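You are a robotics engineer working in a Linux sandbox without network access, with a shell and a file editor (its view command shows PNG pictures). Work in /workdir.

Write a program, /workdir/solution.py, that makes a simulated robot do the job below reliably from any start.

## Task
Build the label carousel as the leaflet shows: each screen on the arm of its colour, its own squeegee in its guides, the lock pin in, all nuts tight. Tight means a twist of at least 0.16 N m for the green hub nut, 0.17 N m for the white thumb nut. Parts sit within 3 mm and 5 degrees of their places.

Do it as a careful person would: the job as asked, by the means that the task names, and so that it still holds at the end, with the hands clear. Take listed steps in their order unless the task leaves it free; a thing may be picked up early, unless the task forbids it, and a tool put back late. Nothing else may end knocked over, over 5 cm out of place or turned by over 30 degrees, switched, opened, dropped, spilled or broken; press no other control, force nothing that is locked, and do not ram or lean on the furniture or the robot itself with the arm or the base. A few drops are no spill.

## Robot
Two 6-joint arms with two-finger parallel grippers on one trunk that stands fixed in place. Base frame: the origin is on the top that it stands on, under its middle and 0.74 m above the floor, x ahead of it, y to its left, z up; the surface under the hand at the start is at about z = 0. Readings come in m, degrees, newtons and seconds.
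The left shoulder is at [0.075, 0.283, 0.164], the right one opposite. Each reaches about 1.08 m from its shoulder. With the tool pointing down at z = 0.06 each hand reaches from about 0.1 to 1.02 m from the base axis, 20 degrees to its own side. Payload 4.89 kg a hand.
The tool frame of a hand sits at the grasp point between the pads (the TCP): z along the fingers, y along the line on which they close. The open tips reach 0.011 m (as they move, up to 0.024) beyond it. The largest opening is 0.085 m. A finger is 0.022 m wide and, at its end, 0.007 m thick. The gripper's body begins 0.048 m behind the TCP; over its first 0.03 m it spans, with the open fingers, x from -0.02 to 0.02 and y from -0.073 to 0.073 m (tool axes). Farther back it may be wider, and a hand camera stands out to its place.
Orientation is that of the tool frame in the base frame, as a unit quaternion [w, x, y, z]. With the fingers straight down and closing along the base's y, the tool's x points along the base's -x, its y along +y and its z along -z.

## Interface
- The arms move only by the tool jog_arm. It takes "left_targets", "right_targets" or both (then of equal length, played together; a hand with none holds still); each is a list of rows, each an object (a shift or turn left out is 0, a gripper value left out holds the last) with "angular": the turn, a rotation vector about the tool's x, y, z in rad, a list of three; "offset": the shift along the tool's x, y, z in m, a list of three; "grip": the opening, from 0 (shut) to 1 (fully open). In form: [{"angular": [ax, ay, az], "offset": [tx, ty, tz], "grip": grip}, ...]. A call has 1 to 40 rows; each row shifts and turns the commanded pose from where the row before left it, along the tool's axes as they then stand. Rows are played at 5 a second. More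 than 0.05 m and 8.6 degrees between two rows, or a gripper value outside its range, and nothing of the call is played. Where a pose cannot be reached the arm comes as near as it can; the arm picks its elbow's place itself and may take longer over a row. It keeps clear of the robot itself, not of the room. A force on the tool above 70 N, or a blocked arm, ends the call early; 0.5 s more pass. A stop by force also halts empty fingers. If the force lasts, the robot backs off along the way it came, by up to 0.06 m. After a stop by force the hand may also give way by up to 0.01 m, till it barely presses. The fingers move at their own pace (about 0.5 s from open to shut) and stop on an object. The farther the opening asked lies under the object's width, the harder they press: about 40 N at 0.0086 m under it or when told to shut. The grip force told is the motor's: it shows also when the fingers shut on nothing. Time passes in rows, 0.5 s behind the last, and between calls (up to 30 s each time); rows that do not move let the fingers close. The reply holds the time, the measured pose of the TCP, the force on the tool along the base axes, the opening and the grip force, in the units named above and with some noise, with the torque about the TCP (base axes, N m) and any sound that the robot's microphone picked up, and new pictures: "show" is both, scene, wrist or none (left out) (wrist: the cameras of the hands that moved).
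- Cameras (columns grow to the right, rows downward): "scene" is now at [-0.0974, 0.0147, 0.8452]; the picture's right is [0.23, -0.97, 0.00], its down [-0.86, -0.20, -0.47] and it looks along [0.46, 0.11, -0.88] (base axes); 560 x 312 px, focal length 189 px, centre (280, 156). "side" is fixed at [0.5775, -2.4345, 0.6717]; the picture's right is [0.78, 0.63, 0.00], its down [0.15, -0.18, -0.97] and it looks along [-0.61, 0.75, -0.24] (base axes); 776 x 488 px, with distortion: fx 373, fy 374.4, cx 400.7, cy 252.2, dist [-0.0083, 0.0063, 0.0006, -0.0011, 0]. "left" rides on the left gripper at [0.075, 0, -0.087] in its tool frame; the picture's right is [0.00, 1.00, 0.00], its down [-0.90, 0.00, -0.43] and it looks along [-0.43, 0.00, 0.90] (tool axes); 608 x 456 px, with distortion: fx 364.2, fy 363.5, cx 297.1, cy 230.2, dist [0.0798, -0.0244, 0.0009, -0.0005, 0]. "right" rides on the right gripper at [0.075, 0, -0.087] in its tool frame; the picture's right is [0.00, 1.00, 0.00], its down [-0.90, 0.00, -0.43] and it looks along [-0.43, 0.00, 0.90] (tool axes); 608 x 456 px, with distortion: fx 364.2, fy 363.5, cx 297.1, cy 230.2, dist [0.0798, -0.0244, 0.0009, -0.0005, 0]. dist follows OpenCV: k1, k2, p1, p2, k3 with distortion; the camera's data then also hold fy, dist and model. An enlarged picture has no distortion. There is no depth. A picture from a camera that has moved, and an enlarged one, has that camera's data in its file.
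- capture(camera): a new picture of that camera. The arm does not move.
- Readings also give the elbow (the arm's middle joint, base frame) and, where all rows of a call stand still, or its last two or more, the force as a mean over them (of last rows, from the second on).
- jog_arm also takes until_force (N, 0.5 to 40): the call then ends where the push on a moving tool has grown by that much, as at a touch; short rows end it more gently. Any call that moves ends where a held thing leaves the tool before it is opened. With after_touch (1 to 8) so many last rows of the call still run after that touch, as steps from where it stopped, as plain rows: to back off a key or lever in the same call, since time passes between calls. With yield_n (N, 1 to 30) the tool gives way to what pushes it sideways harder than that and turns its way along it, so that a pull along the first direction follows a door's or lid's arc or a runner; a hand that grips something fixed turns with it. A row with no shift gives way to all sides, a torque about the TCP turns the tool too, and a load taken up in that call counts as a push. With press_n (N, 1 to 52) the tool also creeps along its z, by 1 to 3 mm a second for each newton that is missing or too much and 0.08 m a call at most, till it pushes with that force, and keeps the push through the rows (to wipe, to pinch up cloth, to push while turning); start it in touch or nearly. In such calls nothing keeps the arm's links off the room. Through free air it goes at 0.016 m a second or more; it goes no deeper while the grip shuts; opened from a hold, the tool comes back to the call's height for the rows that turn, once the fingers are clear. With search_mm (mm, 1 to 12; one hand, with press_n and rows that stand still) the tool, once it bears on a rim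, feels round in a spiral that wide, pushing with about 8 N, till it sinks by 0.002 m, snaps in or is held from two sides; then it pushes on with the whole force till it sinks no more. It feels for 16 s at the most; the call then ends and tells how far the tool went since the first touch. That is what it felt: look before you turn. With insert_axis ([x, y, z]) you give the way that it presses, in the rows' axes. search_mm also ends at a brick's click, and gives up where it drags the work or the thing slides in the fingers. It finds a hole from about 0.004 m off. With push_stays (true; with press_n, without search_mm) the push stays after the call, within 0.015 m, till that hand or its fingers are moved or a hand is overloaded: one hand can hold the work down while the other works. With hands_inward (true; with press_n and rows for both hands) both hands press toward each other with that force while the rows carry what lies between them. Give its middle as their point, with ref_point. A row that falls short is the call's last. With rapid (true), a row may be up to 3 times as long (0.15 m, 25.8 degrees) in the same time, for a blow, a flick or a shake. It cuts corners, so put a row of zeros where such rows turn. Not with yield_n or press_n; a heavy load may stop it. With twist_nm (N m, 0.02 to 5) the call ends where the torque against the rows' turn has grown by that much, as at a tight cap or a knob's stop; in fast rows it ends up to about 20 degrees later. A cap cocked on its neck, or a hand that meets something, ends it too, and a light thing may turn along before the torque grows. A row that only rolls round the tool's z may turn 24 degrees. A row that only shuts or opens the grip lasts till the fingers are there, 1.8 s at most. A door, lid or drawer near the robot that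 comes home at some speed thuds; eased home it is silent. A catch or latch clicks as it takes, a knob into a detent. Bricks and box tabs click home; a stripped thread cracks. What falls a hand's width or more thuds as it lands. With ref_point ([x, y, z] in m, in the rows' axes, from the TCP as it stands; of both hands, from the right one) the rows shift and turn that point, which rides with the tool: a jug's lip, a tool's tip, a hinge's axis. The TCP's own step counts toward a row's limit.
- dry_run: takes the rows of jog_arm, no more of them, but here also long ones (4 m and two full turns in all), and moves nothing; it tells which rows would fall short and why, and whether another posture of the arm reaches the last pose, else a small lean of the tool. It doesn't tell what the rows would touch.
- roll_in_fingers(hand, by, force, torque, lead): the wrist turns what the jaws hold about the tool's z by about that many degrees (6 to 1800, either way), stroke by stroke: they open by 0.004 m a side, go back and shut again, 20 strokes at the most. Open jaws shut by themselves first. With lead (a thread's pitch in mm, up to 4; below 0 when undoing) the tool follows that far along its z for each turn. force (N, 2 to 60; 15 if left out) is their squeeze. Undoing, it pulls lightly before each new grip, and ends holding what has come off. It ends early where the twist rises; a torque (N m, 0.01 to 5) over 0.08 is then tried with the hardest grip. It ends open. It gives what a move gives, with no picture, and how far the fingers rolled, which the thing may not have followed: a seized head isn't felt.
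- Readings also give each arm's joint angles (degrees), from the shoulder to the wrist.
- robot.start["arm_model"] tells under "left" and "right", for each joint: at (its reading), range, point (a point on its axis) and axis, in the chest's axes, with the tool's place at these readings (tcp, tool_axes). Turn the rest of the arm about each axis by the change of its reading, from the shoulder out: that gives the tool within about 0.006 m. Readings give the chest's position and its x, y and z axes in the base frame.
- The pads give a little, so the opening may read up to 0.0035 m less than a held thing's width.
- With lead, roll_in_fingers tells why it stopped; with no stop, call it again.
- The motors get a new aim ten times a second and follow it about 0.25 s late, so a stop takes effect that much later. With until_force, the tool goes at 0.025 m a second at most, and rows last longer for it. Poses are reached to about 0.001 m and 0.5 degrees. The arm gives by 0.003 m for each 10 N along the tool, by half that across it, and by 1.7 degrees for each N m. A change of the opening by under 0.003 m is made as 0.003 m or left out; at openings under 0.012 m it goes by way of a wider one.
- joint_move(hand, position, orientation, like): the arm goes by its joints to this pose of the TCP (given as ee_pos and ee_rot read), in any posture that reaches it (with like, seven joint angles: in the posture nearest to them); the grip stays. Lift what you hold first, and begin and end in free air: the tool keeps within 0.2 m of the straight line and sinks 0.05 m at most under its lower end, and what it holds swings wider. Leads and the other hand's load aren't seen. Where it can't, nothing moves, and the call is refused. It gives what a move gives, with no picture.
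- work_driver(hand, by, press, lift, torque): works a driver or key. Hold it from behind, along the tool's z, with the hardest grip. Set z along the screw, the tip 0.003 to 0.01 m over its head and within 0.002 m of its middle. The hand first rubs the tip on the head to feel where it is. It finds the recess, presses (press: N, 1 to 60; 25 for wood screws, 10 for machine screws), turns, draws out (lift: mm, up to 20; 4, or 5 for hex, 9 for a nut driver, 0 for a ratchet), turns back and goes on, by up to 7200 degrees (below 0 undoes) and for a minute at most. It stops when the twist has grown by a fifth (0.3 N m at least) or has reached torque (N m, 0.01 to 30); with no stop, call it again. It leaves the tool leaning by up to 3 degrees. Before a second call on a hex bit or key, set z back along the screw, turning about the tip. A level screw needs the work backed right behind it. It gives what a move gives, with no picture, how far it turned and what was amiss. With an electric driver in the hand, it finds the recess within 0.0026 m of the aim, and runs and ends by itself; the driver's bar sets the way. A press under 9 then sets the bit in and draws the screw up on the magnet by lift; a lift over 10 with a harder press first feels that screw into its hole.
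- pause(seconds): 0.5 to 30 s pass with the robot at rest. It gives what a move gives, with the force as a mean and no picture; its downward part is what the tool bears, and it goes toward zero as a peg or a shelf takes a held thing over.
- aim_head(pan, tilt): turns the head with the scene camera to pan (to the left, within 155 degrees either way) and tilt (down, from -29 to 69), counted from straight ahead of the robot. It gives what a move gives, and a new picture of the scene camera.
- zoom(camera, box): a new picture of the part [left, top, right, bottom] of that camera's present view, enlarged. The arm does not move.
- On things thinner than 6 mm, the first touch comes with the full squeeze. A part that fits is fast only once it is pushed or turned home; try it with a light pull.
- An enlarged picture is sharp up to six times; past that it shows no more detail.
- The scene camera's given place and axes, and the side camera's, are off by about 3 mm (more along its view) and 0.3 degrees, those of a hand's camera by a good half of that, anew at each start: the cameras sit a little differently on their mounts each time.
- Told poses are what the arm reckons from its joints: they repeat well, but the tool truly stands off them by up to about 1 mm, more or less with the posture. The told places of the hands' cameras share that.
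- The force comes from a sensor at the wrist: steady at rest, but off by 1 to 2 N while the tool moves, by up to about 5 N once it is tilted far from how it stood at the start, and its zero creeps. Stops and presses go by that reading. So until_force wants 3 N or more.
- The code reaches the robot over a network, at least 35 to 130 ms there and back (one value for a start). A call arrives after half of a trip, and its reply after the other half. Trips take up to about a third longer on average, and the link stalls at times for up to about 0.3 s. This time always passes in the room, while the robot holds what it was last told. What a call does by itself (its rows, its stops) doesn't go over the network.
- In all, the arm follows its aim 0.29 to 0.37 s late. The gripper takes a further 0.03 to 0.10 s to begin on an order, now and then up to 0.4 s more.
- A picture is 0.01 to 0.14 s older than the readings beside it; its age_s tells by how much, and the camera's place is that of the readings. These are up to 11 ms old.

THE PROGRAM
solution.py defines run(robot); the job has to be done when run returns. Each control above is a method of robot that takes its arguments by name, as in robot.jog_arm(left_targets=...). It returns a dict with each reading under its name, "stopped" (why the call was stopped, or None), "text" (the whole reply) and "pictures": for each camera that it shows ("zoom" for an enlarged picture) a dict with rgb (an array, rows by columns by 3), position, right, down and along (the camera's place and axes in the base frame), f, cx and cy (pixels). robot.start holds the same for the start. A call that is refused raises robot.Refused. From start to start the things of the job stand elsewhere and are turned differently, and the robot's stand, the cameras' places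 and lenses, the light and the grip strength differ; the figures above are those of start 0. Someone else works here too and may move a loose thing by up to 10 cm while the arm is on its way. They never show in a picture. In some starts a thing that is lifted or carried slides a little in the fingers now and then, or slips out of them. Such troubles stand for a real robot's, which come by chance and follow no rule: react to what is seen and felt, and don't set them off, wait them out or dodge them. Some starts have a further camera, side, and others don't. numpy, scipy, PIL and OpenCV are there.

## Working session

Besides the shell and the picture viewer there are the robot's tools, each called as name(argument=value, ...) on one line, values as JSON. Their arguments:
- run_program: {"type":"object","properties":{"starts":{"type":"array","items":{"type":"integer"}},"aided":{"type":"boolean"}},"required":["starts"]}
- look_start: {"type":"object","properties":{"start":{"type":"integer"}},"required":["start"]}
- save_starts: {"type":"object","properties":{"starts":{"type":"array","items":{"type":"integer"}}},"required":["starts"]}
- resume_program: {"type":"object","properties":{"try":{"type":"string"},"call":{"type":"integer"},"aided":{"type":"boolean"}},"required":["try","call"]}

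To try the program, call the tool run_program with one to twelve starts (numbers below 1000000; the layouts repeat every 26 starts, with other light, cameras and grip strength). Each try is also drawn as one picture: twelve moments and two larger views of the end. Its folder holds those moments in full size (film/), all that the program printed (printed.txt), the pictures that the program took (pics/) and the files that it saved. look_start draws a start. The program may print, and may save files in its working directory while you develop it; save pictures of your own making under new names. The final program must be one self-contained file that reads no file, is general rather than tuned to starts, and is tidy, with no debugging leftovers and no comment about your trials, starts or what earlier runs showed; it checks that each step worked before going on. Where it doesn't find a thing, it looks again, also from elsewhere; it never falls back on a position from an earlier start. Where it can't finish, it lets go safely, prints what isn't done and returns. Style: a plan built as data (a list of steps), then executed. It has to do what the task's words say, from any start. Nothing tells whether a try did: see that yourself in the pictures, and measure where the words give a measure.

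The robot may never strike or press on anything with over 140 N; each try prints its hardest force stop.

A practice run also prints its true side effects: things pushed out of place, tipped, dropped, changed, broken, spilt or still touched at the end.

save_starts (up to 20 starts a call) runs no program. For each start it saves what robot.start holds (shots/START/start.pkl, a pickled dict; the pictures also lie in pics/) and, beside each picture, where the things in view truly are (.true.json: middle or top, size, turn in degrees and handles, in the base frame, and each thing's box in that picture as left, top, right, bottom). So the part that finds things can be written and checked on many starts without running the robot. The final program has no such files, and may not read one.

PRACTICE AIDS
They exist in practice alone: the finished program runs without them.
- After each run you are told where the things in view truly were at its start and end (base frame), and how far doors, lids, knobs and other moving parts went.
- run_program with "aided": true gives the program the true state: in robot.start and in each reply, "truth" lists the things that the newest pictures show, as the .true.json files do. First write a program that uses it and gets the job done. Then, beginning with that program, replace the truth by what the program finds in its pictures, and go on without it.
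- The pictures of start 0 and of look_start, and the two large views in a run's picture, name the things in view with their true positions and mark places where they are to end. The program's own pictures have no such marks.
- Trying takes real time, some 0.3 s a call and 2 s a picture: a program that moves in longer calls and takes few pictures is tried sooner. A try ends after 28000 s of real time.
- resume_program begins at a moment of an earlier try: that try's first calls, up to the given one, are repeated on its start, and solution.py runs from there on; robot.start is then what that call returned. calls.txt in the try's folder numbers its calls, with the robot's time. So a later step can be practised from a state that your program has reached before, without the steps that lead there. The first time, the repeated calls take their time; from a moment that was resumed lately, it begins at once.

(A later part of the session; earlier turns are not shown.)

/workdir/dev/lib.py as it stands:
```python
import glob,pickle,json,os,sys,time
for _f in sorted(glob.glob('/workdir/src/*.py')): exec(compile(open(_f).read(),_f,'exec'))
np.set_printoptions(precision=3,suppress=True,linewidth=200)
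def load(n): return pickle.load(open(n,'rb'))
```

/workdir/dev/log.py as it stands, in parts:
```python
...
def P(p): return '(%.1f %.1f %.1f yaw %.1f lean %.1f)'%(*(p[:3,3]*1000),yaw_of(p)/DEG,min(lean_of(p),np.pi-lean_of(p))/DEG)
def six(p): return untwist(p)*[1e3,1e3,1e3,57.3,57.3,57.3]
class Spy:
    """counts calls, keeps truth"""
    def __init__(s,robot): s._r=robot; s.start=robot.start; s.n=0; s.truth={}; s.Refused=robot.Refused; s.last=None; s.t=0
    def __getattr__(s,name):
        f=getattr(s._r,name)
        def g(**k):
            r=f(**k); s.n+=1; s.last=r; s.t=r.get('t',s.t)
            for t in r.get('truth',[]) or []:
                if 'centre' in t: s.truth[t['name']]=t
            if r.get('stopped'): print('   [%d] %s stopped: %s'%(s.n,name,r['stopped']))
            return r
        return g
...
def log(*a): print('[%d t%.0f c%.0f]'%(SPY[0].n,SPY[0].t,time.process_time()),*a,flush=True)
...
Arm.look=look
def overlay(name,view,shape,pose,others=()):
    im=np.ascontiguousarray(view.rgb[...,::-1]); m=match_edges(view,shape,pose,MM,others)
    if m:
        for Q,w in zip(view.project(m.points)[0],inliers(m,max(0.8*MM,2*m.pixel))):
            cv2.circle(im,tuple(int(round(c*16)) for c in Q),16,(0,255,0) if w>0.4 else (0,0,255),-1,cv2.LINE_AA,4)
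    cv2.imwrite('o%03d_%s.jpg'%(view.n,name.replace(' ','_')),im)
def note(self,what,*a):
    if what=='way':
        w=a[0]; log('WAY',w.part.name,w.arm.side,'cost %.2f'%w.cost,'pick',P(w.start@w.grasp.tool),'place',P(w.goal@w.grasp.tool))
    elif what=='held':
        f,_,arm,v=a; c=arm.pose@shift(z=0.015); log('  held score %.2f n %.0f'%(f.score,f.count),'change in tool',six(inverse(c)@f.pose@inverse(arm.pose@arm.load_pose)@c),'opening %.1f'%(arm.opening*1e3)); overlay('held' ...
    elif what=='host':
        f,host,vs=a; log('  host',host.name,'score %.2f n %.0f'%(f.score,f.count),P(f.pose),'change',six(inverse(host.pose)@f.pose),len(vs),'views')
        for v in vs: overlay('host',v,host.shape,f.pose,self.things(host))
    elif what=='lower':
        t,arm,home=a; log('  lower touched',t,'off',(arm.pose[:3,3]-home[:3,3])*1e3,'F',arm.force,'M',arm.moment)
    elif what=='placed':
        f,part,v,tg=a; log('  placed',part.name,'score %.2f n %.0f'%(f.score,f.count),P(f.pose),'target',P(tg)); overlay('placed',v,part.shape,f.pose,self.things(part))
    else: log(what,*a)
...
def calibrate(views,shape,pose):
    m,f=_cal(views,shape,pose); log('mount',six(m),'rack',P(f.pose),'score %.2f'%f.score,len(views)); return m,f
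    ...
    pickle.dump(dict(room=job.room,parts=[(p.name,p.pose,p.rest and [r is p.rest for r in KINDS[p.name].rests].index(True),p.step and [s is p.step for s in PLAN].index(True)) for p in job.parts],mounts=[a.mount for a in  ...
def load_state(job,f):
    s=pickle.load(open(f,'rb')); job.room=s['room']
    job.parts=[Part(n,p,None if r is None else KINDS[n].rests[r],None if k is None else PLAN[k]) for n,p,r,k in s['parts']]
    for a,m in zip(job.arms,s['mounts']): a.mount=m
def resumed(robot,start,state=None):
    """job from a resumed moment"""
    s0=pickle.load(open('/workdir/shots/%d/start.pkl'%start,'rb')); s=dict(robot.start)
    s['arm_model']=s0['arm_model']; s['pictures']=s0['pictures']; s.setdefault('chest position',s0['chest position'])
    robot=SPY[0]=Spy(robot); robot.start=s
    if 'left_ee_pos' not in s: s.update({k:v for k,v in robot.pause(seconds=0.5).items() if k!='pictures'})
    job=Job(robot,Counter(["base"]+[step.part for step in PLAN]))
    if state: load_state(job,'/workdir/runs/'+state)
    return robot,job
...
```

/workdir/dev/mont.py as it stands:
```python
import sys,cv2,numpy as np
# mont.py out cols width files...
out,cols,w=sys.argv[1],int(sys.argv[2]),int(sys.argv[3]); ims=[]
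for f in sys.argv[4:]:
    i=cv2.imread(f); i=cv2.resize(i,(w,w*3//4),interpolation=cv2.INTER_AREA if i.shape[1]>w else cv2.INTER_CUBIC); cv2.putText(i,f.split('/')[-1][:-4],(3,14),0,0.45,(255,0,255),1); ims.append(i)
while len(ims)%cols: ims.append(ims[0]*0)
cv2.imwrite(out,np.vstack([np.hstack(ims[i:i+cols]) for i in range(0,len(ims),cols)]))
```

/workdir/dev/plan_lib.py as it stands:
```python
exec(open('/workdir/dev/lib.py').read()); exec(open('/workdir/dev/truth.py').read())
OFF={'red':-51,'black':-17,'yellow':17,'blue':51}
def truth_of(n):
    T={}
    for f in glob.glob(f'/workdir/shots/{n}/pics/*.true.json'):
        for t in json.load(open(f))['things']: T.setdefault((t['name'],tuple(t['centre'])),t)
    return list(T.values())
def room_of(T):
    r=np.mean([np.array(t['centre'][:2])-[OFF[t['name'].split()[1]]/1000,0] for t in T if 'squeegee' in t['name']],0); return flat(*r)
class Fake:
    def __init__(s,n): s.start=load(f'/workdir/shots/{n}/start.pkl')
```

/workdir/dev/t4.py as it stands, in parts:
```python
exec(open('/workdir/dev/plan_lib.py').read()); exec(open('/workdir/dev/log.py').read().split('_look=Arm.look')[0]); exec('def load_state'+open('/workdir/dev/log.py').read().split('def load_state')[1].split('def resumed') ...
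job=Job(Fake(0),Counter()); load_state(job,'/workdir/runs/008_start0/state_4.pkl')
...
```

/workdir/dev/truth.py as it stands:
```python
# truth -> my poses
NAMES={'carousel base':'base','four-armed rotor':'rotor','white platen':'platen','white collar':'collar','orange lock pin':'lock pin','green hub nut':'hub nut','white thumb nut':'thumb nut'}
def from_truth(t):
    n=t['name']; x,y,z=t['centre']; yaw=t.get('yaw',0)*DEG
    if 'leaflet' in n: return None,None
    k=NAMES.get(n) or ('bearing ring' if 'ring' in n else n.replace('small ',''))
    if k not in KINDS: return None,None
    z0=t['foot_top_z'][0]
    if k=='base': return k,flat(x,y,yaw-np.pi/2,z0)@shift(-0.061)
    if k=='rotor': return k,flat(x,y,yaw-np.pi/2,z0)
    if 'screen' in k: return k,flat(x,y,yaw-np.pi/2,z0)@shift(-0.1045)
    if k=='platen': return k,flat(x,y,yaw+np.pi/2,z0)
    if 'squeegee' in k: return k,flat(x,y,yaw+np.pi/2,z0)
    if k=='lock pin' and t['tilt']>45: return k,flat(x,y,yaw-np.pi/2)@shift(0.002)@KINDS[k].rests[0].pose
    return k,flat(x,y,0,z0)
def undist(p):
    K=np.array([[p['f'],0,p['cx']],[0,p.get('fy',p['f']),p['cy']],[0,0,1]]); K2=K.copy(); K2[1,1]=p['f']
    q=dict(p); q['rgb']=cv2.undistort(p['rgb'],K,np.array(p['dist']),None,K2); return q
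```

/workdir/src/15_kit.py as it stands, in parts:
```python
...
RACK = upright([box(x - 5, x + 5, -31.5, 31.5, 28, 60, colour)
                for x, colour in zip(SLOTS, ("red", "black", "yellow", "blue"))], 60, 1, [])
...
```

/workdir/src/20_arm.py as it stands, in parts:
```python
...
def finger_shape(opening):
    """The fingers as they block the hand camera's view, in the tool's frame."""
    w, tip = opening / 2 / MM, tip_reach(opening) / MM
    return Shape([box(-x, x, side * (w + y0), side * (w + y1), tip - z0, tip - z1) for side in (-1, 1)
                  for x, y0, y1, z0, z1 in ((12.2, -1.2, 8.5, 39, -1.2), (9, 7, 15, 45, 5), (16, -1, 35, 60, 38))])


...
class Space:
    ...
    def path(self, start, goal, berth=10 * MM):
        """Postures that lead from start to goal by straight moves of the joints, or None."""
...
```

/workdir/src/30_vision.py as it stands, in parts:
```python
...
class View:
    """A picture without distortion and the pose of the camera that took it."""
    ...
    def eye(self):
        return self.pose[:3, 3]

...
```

```bash
cd /workdir
ls runs/010_start17 | head -8; ls runs/010_start17/pics | head -20
cat > dev/replay.py <<'E'
exec(open('/workdir/dev/plan_lib.py').read())
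_l=open('/workdir/dev/log.py').read()
exec(_l.split('class Spy')[0]); exec('def load_state'+_l.split('def load_state')[1].split('def resumed')[0]); exec('def overlay'+_l.split('def overlay')[1].split('def note')[0].replace("'o%03d","'/tmp/o%03d"))
def getview(run,n,mount=None):
    d=load(f'/workdir/runs/{run}/v{n:03d}.pkl'); p=dict(d['p']); p['rgb']=cv2.imread(f'/workdir/runs/{run}/pics/{n:03d}_zoom.png')[...,::-1].copy()
    m=mount if mount is not None else d['mount'] if d['mount'] is not None else np.eye(4)
    v=View(p,m); v.blockers=[(finger_shape(d['opening']),d['tool'])]; v.n=n; v.d=d; return v
def numbers(run): return sorted(int(os.path.basename(f)[1:4]) for f in glob.glob(f'/workdir/runs/{run}/v???.pkl'))
E
cat > dev/t5.py <<'E'
exec(open('/workdir/dev/replay.py').read())
run='010_start17'; ns=numbers(run)[6:11]; vs=[getview(run,n) for n in ns]; print(ns)
room=load(f'/workdir/runs/{run}/state_0.pkl')['room']; print(P(room))
m,f=calibrate(vs,RACK.shape,room); print(six(m),f.score)
for v in vs: overlay('c',v,RACK.shape,f.pose)
os.system('python3 /workdir/dev/mont.py /tmp/m.png 5 390 '+' '.join('/tmp/o%03d_c.jpg'%n for n in ns)+' '+' '.join('/workdir/runs/010_start19/o%s'%s for s in ('132_red_screen.jpg','146_blue_screen.jpg','147_rotor.jpg'))+' /workdir/runs/010_start13/o036_base.jpg /workdir/runs/010_start14/o036_base.jpg /workdir/runs/010_start17/o037_hub_nut.jpg /workdir/runs/010_start8/o048_thumb_nut.jpg /workdir/runs/010_start8/o044_bearing_ring.jpg /workdir/runs/010_start13/o053_base.jpg /workdir/runs/010_start17/o046_lock_pin.jpg')
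E
python3 dev/t5.py
```

```text
calls.txt
film
film.png
o029_bearing_ring.jpg
o030_collar.jpg
o031_platen.jpg
o032_blue_screen.jpg
o033_black_screen.jpg
000_left.json
000_left.png
000_right.json
000_right.png
000_scene.json
000_scene.png
000_side.json
000_side.png
002_zoom.json
002_zoom.png
006_zoom.json
006_zoom.png
009_zoom.json
009_zoom.png
011_zoom.json
011_zoom.png
014_zoom.json
014_zoom.png
016_zoom.json
016_zoom.png[ WARN:0@0.406] global loadsave.cpp:275 findDecoder imread_('/workdir/runs/010_start17/pics/018_zoom.png'): can't open/read file: check file path/integrity
Traceback (most recent call last):
  File "/workdir/dev/t5.py", line 2, in <module>
    run='010_start17'; ns=numbers(run)[6:11]; vs=[getview(run,n) for n in ns]; print(ns)
                                                  ~~~~~~~^^^^^^^
  File "<string>", line 5, in getview
TypeError: 'NoneType' object is not subscriptable
```

View /tmp/m.png

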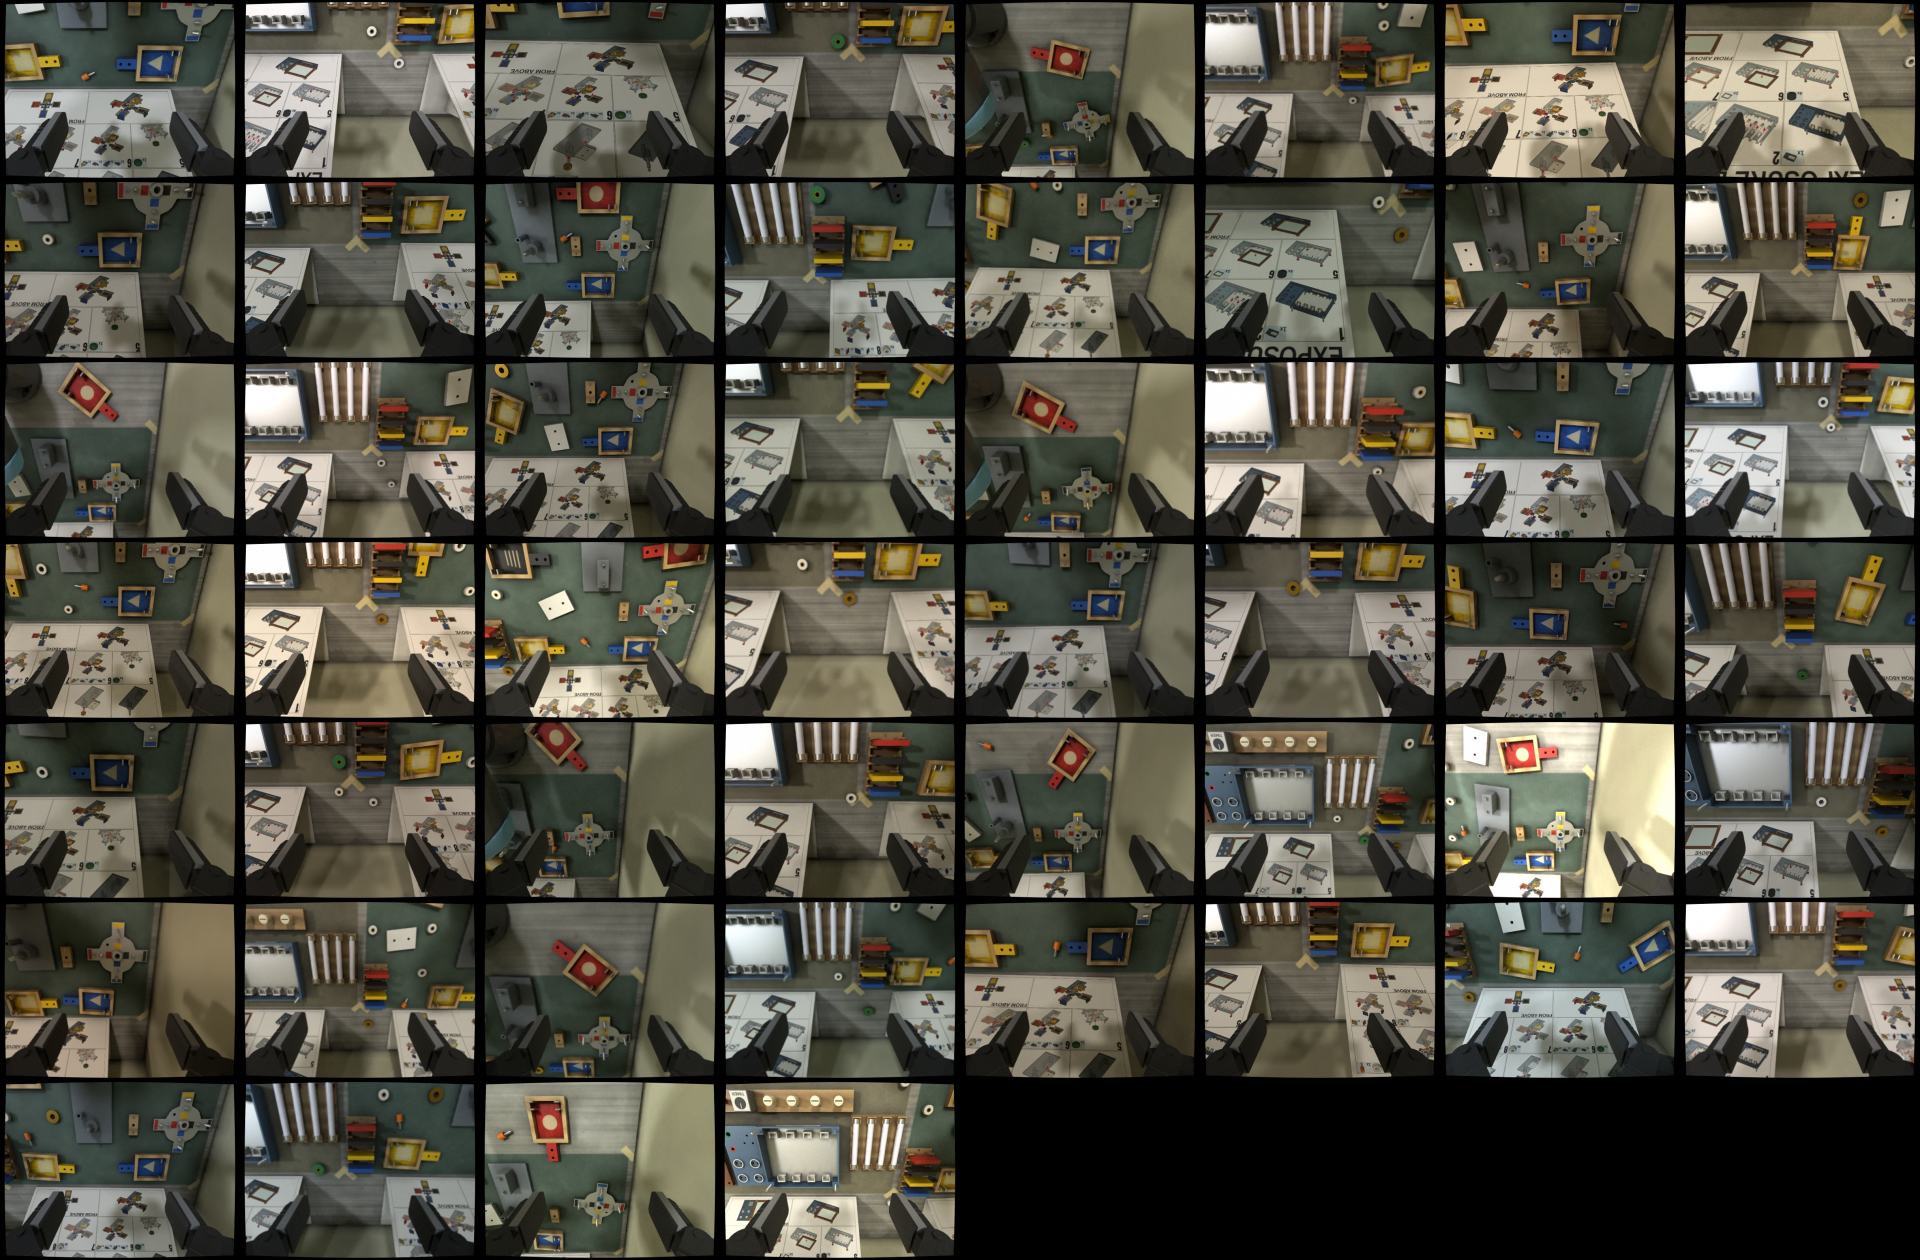

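```bash
cd /workdir && ls && wc -l src/* dev/* && cat src/00_head.py src/10_shapes.py src/15_kit.py
```

```text
dev
pics
runs
shots
solution.py
src
start0
  100 src/00_head.py
  127 src/10_shapes.py
   86 src/15_kit.py
  236 src/20_arm.py
  140 src/30_vision.py
   87 src/35_find.py
  109 src/40_hands.py
  222 src/50_scene.py
   72 src/60_ways.py
  126 src/70_job.py
   32 src/90_plan.py
   53 dev/base.py
    4 dev/build.py
   72 dev/dims.py
   10 dev/kin0.py
    4 dev/lib.py
   71 dev/log.py
    7 dev/mont.py
   11 dev/plan_lib.py
   12 dev/r1.py
    9 dev/r2.py
   18 dev/rect.py
    8 dev/replay.py
   13 dev/t1.py
   23 dev/t2.py
   21 dev/t3.py
   13 dev/t4.py
    6 dev/t5.py
   18 dev/truth.py
    8 dev/x.py
 1718 total
"""Build the label carousel from its kit with two arms and their hand cameras.

Parts are described as a few boxes and cylinders.  The same description serves to
find them in pictures, to measure them by their edges, and to plan moves round them.
The job itself is the list PLAN near the end of the file.
"""
import itertools
from collections import Counter, namedtuple
from copy import copy
from dataclasses import dataclass

import cv2
import numpy as np
from scipy import fft, ndimage
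from scipy.spatial.transform import Rotation

MM = 1e-3
DEG = np.pi / 180
UP = np.array([0.0, 0.0, 1.0])


class Trouble(Exception):
    """A step did not go as it should; it may be tried again."""


# ---------------------------------------------------------------- poses (4 x 4 matrices)

def shift(x=0.0, y=0.0, z=0.0):
    pose = np.eye(4)
    pose[:3, 3] = x, y, z
    return pose


def turn(axis, angle):
    """Rotation about the x, y or z axis."""
    i, j = {"x": (1, 2), "y": (2, 0), "z": (0, 1)}[axis]
    pose = np.eye(4)
    pose[i, i] = pose[j, j] = np.cos(angle)
    pose[j, i] = np.sin(angle)
    pose[i, j] = -pose[j, i]
    return pose


def flat(x, y, yaw=0.0, z=0.0):
    """Pose of something that stands level."""
    return shift(x, y, z) @ turn("z", yaw)


def twist(six):
    """Pose from a shift and a rotation vector."""
    pose = shift(*six[:3])
    pose[:3, :3] = Rotation.from_rotvec(six[3:]).as_matrix()
    return pose


def untwist(pose):
    return np.r_[pose[:3, 3], Rotation.from_matrix(pose[:3, :3]).as_rotvec()]


def inverse(pose):
    back = np.eye(4)
    back[:3, :3] = pose[:3, :3].T
    back[:3, 3] = -pose[:3, :3].T @ pose[:3, 3]
    return back


def apply(pose, points):
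    return np.asarray(points) @ pose[:3, :3].T + pose[:3, 3]


def yaw_of(pose):
    return np.arctan2(pose[1, 0], pose[0, 0])


def lean_of(pose):
    """Angle between a pose's z axis and the vertical, upward."""
    return np.arccos(np.clip(pose[2, 2], -1, 1))


def wrap(angle):
    return (angle + np.pi) % (2 * np.pi) - np.pi


def norm(vectors):
    return np.sqrt((np.asarray(vectors) ** 2).sum(-1))


def unit(vectors):
    return vectors / np.maximum(norm(vectors), 1e-12)[..., None]


def raised(pose, height):
    return shift(z=height) @ pose


def apart(a, b):
    """Level distance between two poses."""
    return float(norm(a[:2, 3] - b[:2, 3]))


# ---------------------------------------------------------------- shapes

Solid = namedtuple("Solid", "round centre half colour trust")


def box(x0, x1, y0, y1, z0, z1, colour=None, trust=1.0):
    """A box, in mm.  One without height is a mark on a face; trust weighs its edges."""
    low, high = np.array([x0, y0, z0]) * MM, np.array([x1, y1, z1]) * MM
    return Solid(False, (low + high) / 2, np.abs(high - low) / 2, colour, trust)


def disc(x, y, radius, z0, z1, colour=None, trust=1.0):
    """An upright cylinder, in mm.  One without height is a mark or the mouth of a hole."""
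    centre = np.array([x, y, (z0 + z1) / 2]) * MM
    return Solid(True, centre, np.array([radius, radius, (z1 - z0) / 2]) * MM, colour, trust)


def quarter_turned(solid, quarters):
    """The solid after so many quarter turns about the z axis."""
    rotation = turn("z", quarters * np.pi / 2)[:3, :3].round()
    return solid._replace(centre=rotation @ solid.centre, half=np.abs(rotation @ solid.half))


def rim(solid, height, spacing):
    """Points, tangents and outward normals round a solid at one height."""
    if solid.round:
        count = max(20, int(2 * np.pi * solid.half[0] / spacing))
        angle = (np.arange(count) + 0.5) * 2 * np.pi / count
        out = np.c_[np.cos(angle), np.sin(angle), np.zeros(count)]
        points = out * solid.half[0]
    else:
        points, out = [], []
        for i, sign in itertools.product((0, 1), (-1, 1)):
            count = max(2, int(2 * solid.half[1 - i] / spacing))
            side = np.zeros((count, 3))
            side[:, 1 - i] = ((np.arange(count) + 0.5) / count * 2 - 1) * solid.half[1 - i]
            side[:, i] = sign * solid.half[i]
            points.append(side)
            out.append(np.tile(np.eye(3)[i] * sign, (count, 1)))
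        points, out = np.vstack(points), np.vstack(out)
    return points + [*solid.centre[:2], height], np.cross(UP, out), out


class Shape:
    """A rigid thing made of solids, in its own frame."""

    def __init__(self, solids, spacing=1.5 * MM):
        self.solids, self.spacing = solids, spacing
        self.bodies = [s for s in solids if s.half[2] > 0]
        self.centres = np.array([s.centre for s in self.bodies])
        self.halves = np.array([s.half for s in self.bodies])
        self.rounds = np.array([s.round for s in self.bodies])
        self.low = (self.centres - self.halves).min(0)
        self.high = (self.centres + self.halves).max(0)
        self.middle = (self.low + self.high) / 2
        self.radius = float(norm(self.high - self.middle))
        self.corners = np.array(list(itertools.product(*zip(self.low, self.high))))

    def distances(self, points):
        """Signed distance from each point to each body."""
        d = np.abs(points[..., None, :] - self.centres)
        radial = np.hypot(d[..., 0], d[..., 1]) - self.halves[:, 0]
        d -= self.halves
        d[..., 0] = np.where(self.rounds, radial, d[..., 0])
        d[..., 1] = np.where(self.rounds, -1.0, d[..., 1])
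        return norm(np.maximum(d, 0)) + np.minimum(d.max(-1), 0)

    def distance(self, points):
        return self.distances(points).min(-1)

    def hides(self, eye, points, slack=0.3 * MM):
        """Which points lie behind or inside a body, seen from the eye."""
        start = eye - self.centres
        way = (points - eye)[:, None, :] + 1e-12
        half = self.halves - slack
        a, b = (-half - start) / way, (half - start) / way
        near, far = np.minimum(a, b), np.maximum(a, b)
        speed = (way[..., :2] ** 2).sum(-1)
        closest = -(way[..., :2] * start[:, :2]).sum(-1) / speed
        inside = closest ** 2 - ((start[:, :2] ** 2).sum(-1) - half[:, 0] ** 2) / speed
        chord = np.where(inside > 0, np.sqrt(np.abs(inside)), -1.0)
        enter = np.where(self.rounds, closest - chord, near[..., :2].max(-1))
        leave = np.where(self.rounds, closest + chord, far[..., :2].min(-1))
        enter, leave = np.maximum(enter, near[..., 2]), np.minimum(leave, far[..., 2])
        return ((enter < leave) & (enter < 1) & (leave > 0)).any(-1)

    def edges(self, eye):
        """Rows of point, tangent, trust and solid number for the edges seen from the eye."""
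        rows = []
        for number, s in enumerate(self.solids):
            if s.trust == 0:
                continue
            bottom, top = s.centre[2] - s.half[2], s.centre[2] + s.half[2]
            lines = [(*rim(s, top, self.spacing), s.trust)]
            if top > bottom:
                lines.append((*rim(s, bottom, self.spacing), s.trust * 0.3))
                lines += [(*line, s.trust * 0.7) for line in self._uprights(s, eye, bottom, top)]
            for points, tangents, out, trust in lines:
                free = ~self._buried(s, points + 0.3 * MM * (out - UP))
                rows.append(np.c_[points, tangents, np.tile([trust, number], (len(points), 1))][free])
        rows = np.vstack(rows)
        return rows[~self.hides(eye, rows[:, :3])]

    def _uprights(self, solid, eye, bottom, top):
        """The vertical edges of a box, or the outline of a cylinder's wall."""
        if solid.round:
            toward = eye[:2] - solid.centre[:2]
            if norm(toward) < 1.5 * solid.half[0]:
                return
            bearing, spread = np.arctan2(*toward[::-1]), np.arccos(solid.half[0] / norm(toward))
            outs = [(np.cos(bearing + s), np.sin(bearing + s), 0) for s in (-spread, spread)]
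        else:
            outs = [(x, y, 0) for x in (-1, 1) for y in (-1, 1)]
        count = max(2, int((top - bottom) / self.spacing))
        heights = bottom + (np.arange(count) + 0.5) / count * (top - bottom)
        for out in np.array(outs):
            foot = solid.centre * [1, 1, 0] + out * solid.half
            yield foot + heights[:, None] * UP, np.tile(UP, (count, 1)), out

    def _buried(self, solid, points):
        """Which points lie in another body of the solid's colour, so that no edge shows."""
        alike = np.array([b is not solid and b.colour == solid.colour for b in self.bodies])
        if solid.half[2] == 0 or not alike.any():
            return np.zeros(len(points), bool)
        return self.distances(points)[:, alike].min(-1) < 0


# ---------------------------------------------------------------- the kit

# A place for the pads: its point on the resting part, the lowest the tips may go and the width (in mm),
# the hand's heading (None: any) and its leans from the vertical (in degrees), and how much it is disliked.
Grip = namedtuple("Grip", "x y floor width heading leans cost", defaults=(None, (0, 12, 24, 36), 0.0))
# A way to lie on the bench: the part's pose over a level frame, the height at which it is
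# searched for, how many turns look the same (0: all) and where it can be gripped.
Rest = namedtuple("Rest", "pose level symmetry grips")
Kind = namedtuple("Kind", "shape symmetry rests")


def upright(solids, level, symmetry, grips, spacing=1.5):
    return Kind(Shape(solids, spacing * MM), symmetry, [Rest(np.eye(4), level * MM, symmetry, grips)])


def washer(radius, colour):
    solids = [disc(0, 0, radius, 0, 8, colour), disc(0, 0, 6.4, 8, 8)]
    return upright(solids, 8, 0, [Grip(0, 0, 1.5, 2 * radius, 0, (0, 12, 24))], spacing=1)


def knurled_nut(radius, neck, insert, bore, colour):
    solids = [disc(0, 0, neck, 0, 5, colour, 0.3), disc(0, 0, radius - 0.3, 5, 14.1, colour, 0.3),
              disc(0, 0, insert, 15, 15, "brass", 2), disc(0, 0, bore, 15, 15, "dark", 2)]
    return upright(solids, 15, 0, [Grip(0, 0, 4.5, 2 * radius, 0)], spacing=1)


def screen(colour):
    """A screen, with its origin where the spindle will be."""
    solids = [box(31, 78, -12, 12, 0, 16, colour), box(78, 178, -42, 42, 0, 16, "wood"),
              disc(40, 0, 3.35, 16, 16, trust=2), disc(60, 0, 3.35, 16, 16, trust=2),
              box(87, 169, -33, 33, 16, 16)]
    solids += [box(x - 1.5, x + 1.5, side * 22, side * 33, 16, 27, trust=0.3)
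               for x in (153.2, 167.8) for side in (-1, 1)]
    grips = [Grip(x, 0, 3, 24, 0, cost=cost) for x, cost in ((63, 0), (55, 0.2), (46, 0.5))]
    return upright(solids, 16, 1, grips, spacing=2)


def squeegee(colour):
    solids = [box(-5, 5, -31.5, 31.5, 10, 54, colour), box(-2.5, 2.5, -31.5, 31.5, 0, 10, trust=0)]
    return upright(solids, 54, 2, [Grip(0, 0, 38, 10, 90)])


COLOURS = ("yellow", "red", "blue", "black")  # the rotor's arms, a quarter turn apart
LOCK = 25.5  # x and y of the lock pin's hole, in the rotor and in the base

BASE = upright(
    [box(-50, 172, -50, 50, 0, 9, "slate", 0.4), box(98, 158, -13, 13, 9, 45.5, "slate", 0.4),
     disc(0, 0, 15, 9, 46, "slate"), disc(0, 0, 6, 46, 79.5), disc(0, 0, 4, 79.5, 93, trust=0.5),
     disc(0, 0, 3, 94.5, 94.5), disc(LOCK, LOCK, 7, 9, 53, "slate"), disc(LOCK, LOCK, 3.4, 53, 53, trust=2),
     disc(108, 0, 3, 45.5, 53), disc(148, 0, 3, 45.5, 53)],
    9, 1, [Grip(110, 0, 20, 26, 0)], spacing=2)
ROTOR = upright(
    [disc(0, 0, 48, 0, 8, "metal", 0.4), disc(0, 0, 12, 8, 20, "metal"), disc(0, 0, 6.25, 20, 20, trust=2),
     disc(LOCK, LOCK, 3.45, 8, 8, "dark", 2)]
    + [quarter_turned(solid, k) for k, colour in enumerate(COLOURS) for solid in (
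        box(30, 77, -15, 15, 0, 8, "metal"), box(15, 30, -9, 9, 8, 8, colour), box(66, 75, -13, 13, 8, 8, colour),
        disc(40, 0, 3, 8, 24, trust=0.4), disc(60, 0, 3, 8, 33, trust=0.4))],
    8, 1, [Grip(0, 0, 9.5, 24)], spacing=2)
PLATEN = upright([box(-40, 40, -28, 28, 0, 12, "white"), disc(-20, 0, 3.5, 12, 12, trust=2),
                  disc(20, 0, 3.5, 12, 12, trust=2)], 12, 2, [Grip(0, 0, 2, 56, 0)])
PIN = Kind(Shape([disc(0, 0, 7, 0, 16, "orange"), disc(0, 0, 3, -18.5, 0)], MM), 0,
           [Rest(shift(z=7 * MM) @ turn("y", -np.pi / 2), 7 * MM, 1, [Grip(-12, 0, 1.5, 14, 0, (0, 24, 45, 54))])])
KINDS = {"base": BASE, "rotor": ROTOR, "platen": PLATEN, "lock pin": PIN,
         "bearing ring": washer(16, "brass"), "collar": washer(13, "white"),
         "hub nut": knurled_nut(17, 9, 6.4, 4.25, "green"), "thumb nut": knurled_nut(12, 8, 5.4, 3.25, "white"),
         **{f"{colour} screen": screen(colour) for colour in COLOURS},
         **{f"{colour} squeegee": squeegee(colour) for colour in COLOURS}}

# The work place, in the frame of the squeegee rack, which is screwed to the bench.
SLOTS = (-51, -17, 17, 51)
RACK = upright([box(x - 5, x + 5, -31.5, 31.5, 28, 60, colour)
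                for x, colour in zip(SLOTS, ("red", "black", "yellow", "blue"))], 60, 1, [])
BENCH = (-557 * MM, 290 * MM), (-200 * MM, 600 * MM)  # x and y range in which parts can lie
TABLE = Shape([box(-1500, 1500, -1500, 1500, -100, 0)])
CLUTTER = Shape([box(-1500, 1500, -1500, 1500, -100, 40)])  # loose parts anywhere stay below this
WALLS = Shape([box(-1500, 500, 617, 900, -100, 1500), box(303, 600, -1500, 900, -100, 1500),
               box(-305, -205, 596, 620, 400, 505)])  # left wall, front wall, light switch
FIXTURES = [Shape([solid]) for solid in (
    box(-72, 72, -36, 36, 0, 28),  # the rack
    box(-126, -74, 374, 398, 0, 18),  # the pin's stand
    box(-161, -7, -198, -55, 0, 30),  # the neighbouring kit: tubes, starters, feet, box
    box(-220, -166, -600, -192, 0, 60), box(-274, -250, -600, -178, 0, 28), box(-145, 45, -750, -218, 0, 60))]
LEAFLET = Shape([box(152 * k / 10, 192, -210, 210, 0, 26.5 * (k + 1)) for k in range(10)])
LEAFLETS = flat(94 * MM, 279 * MM), flat(94 * MM, -376 * MM)
```

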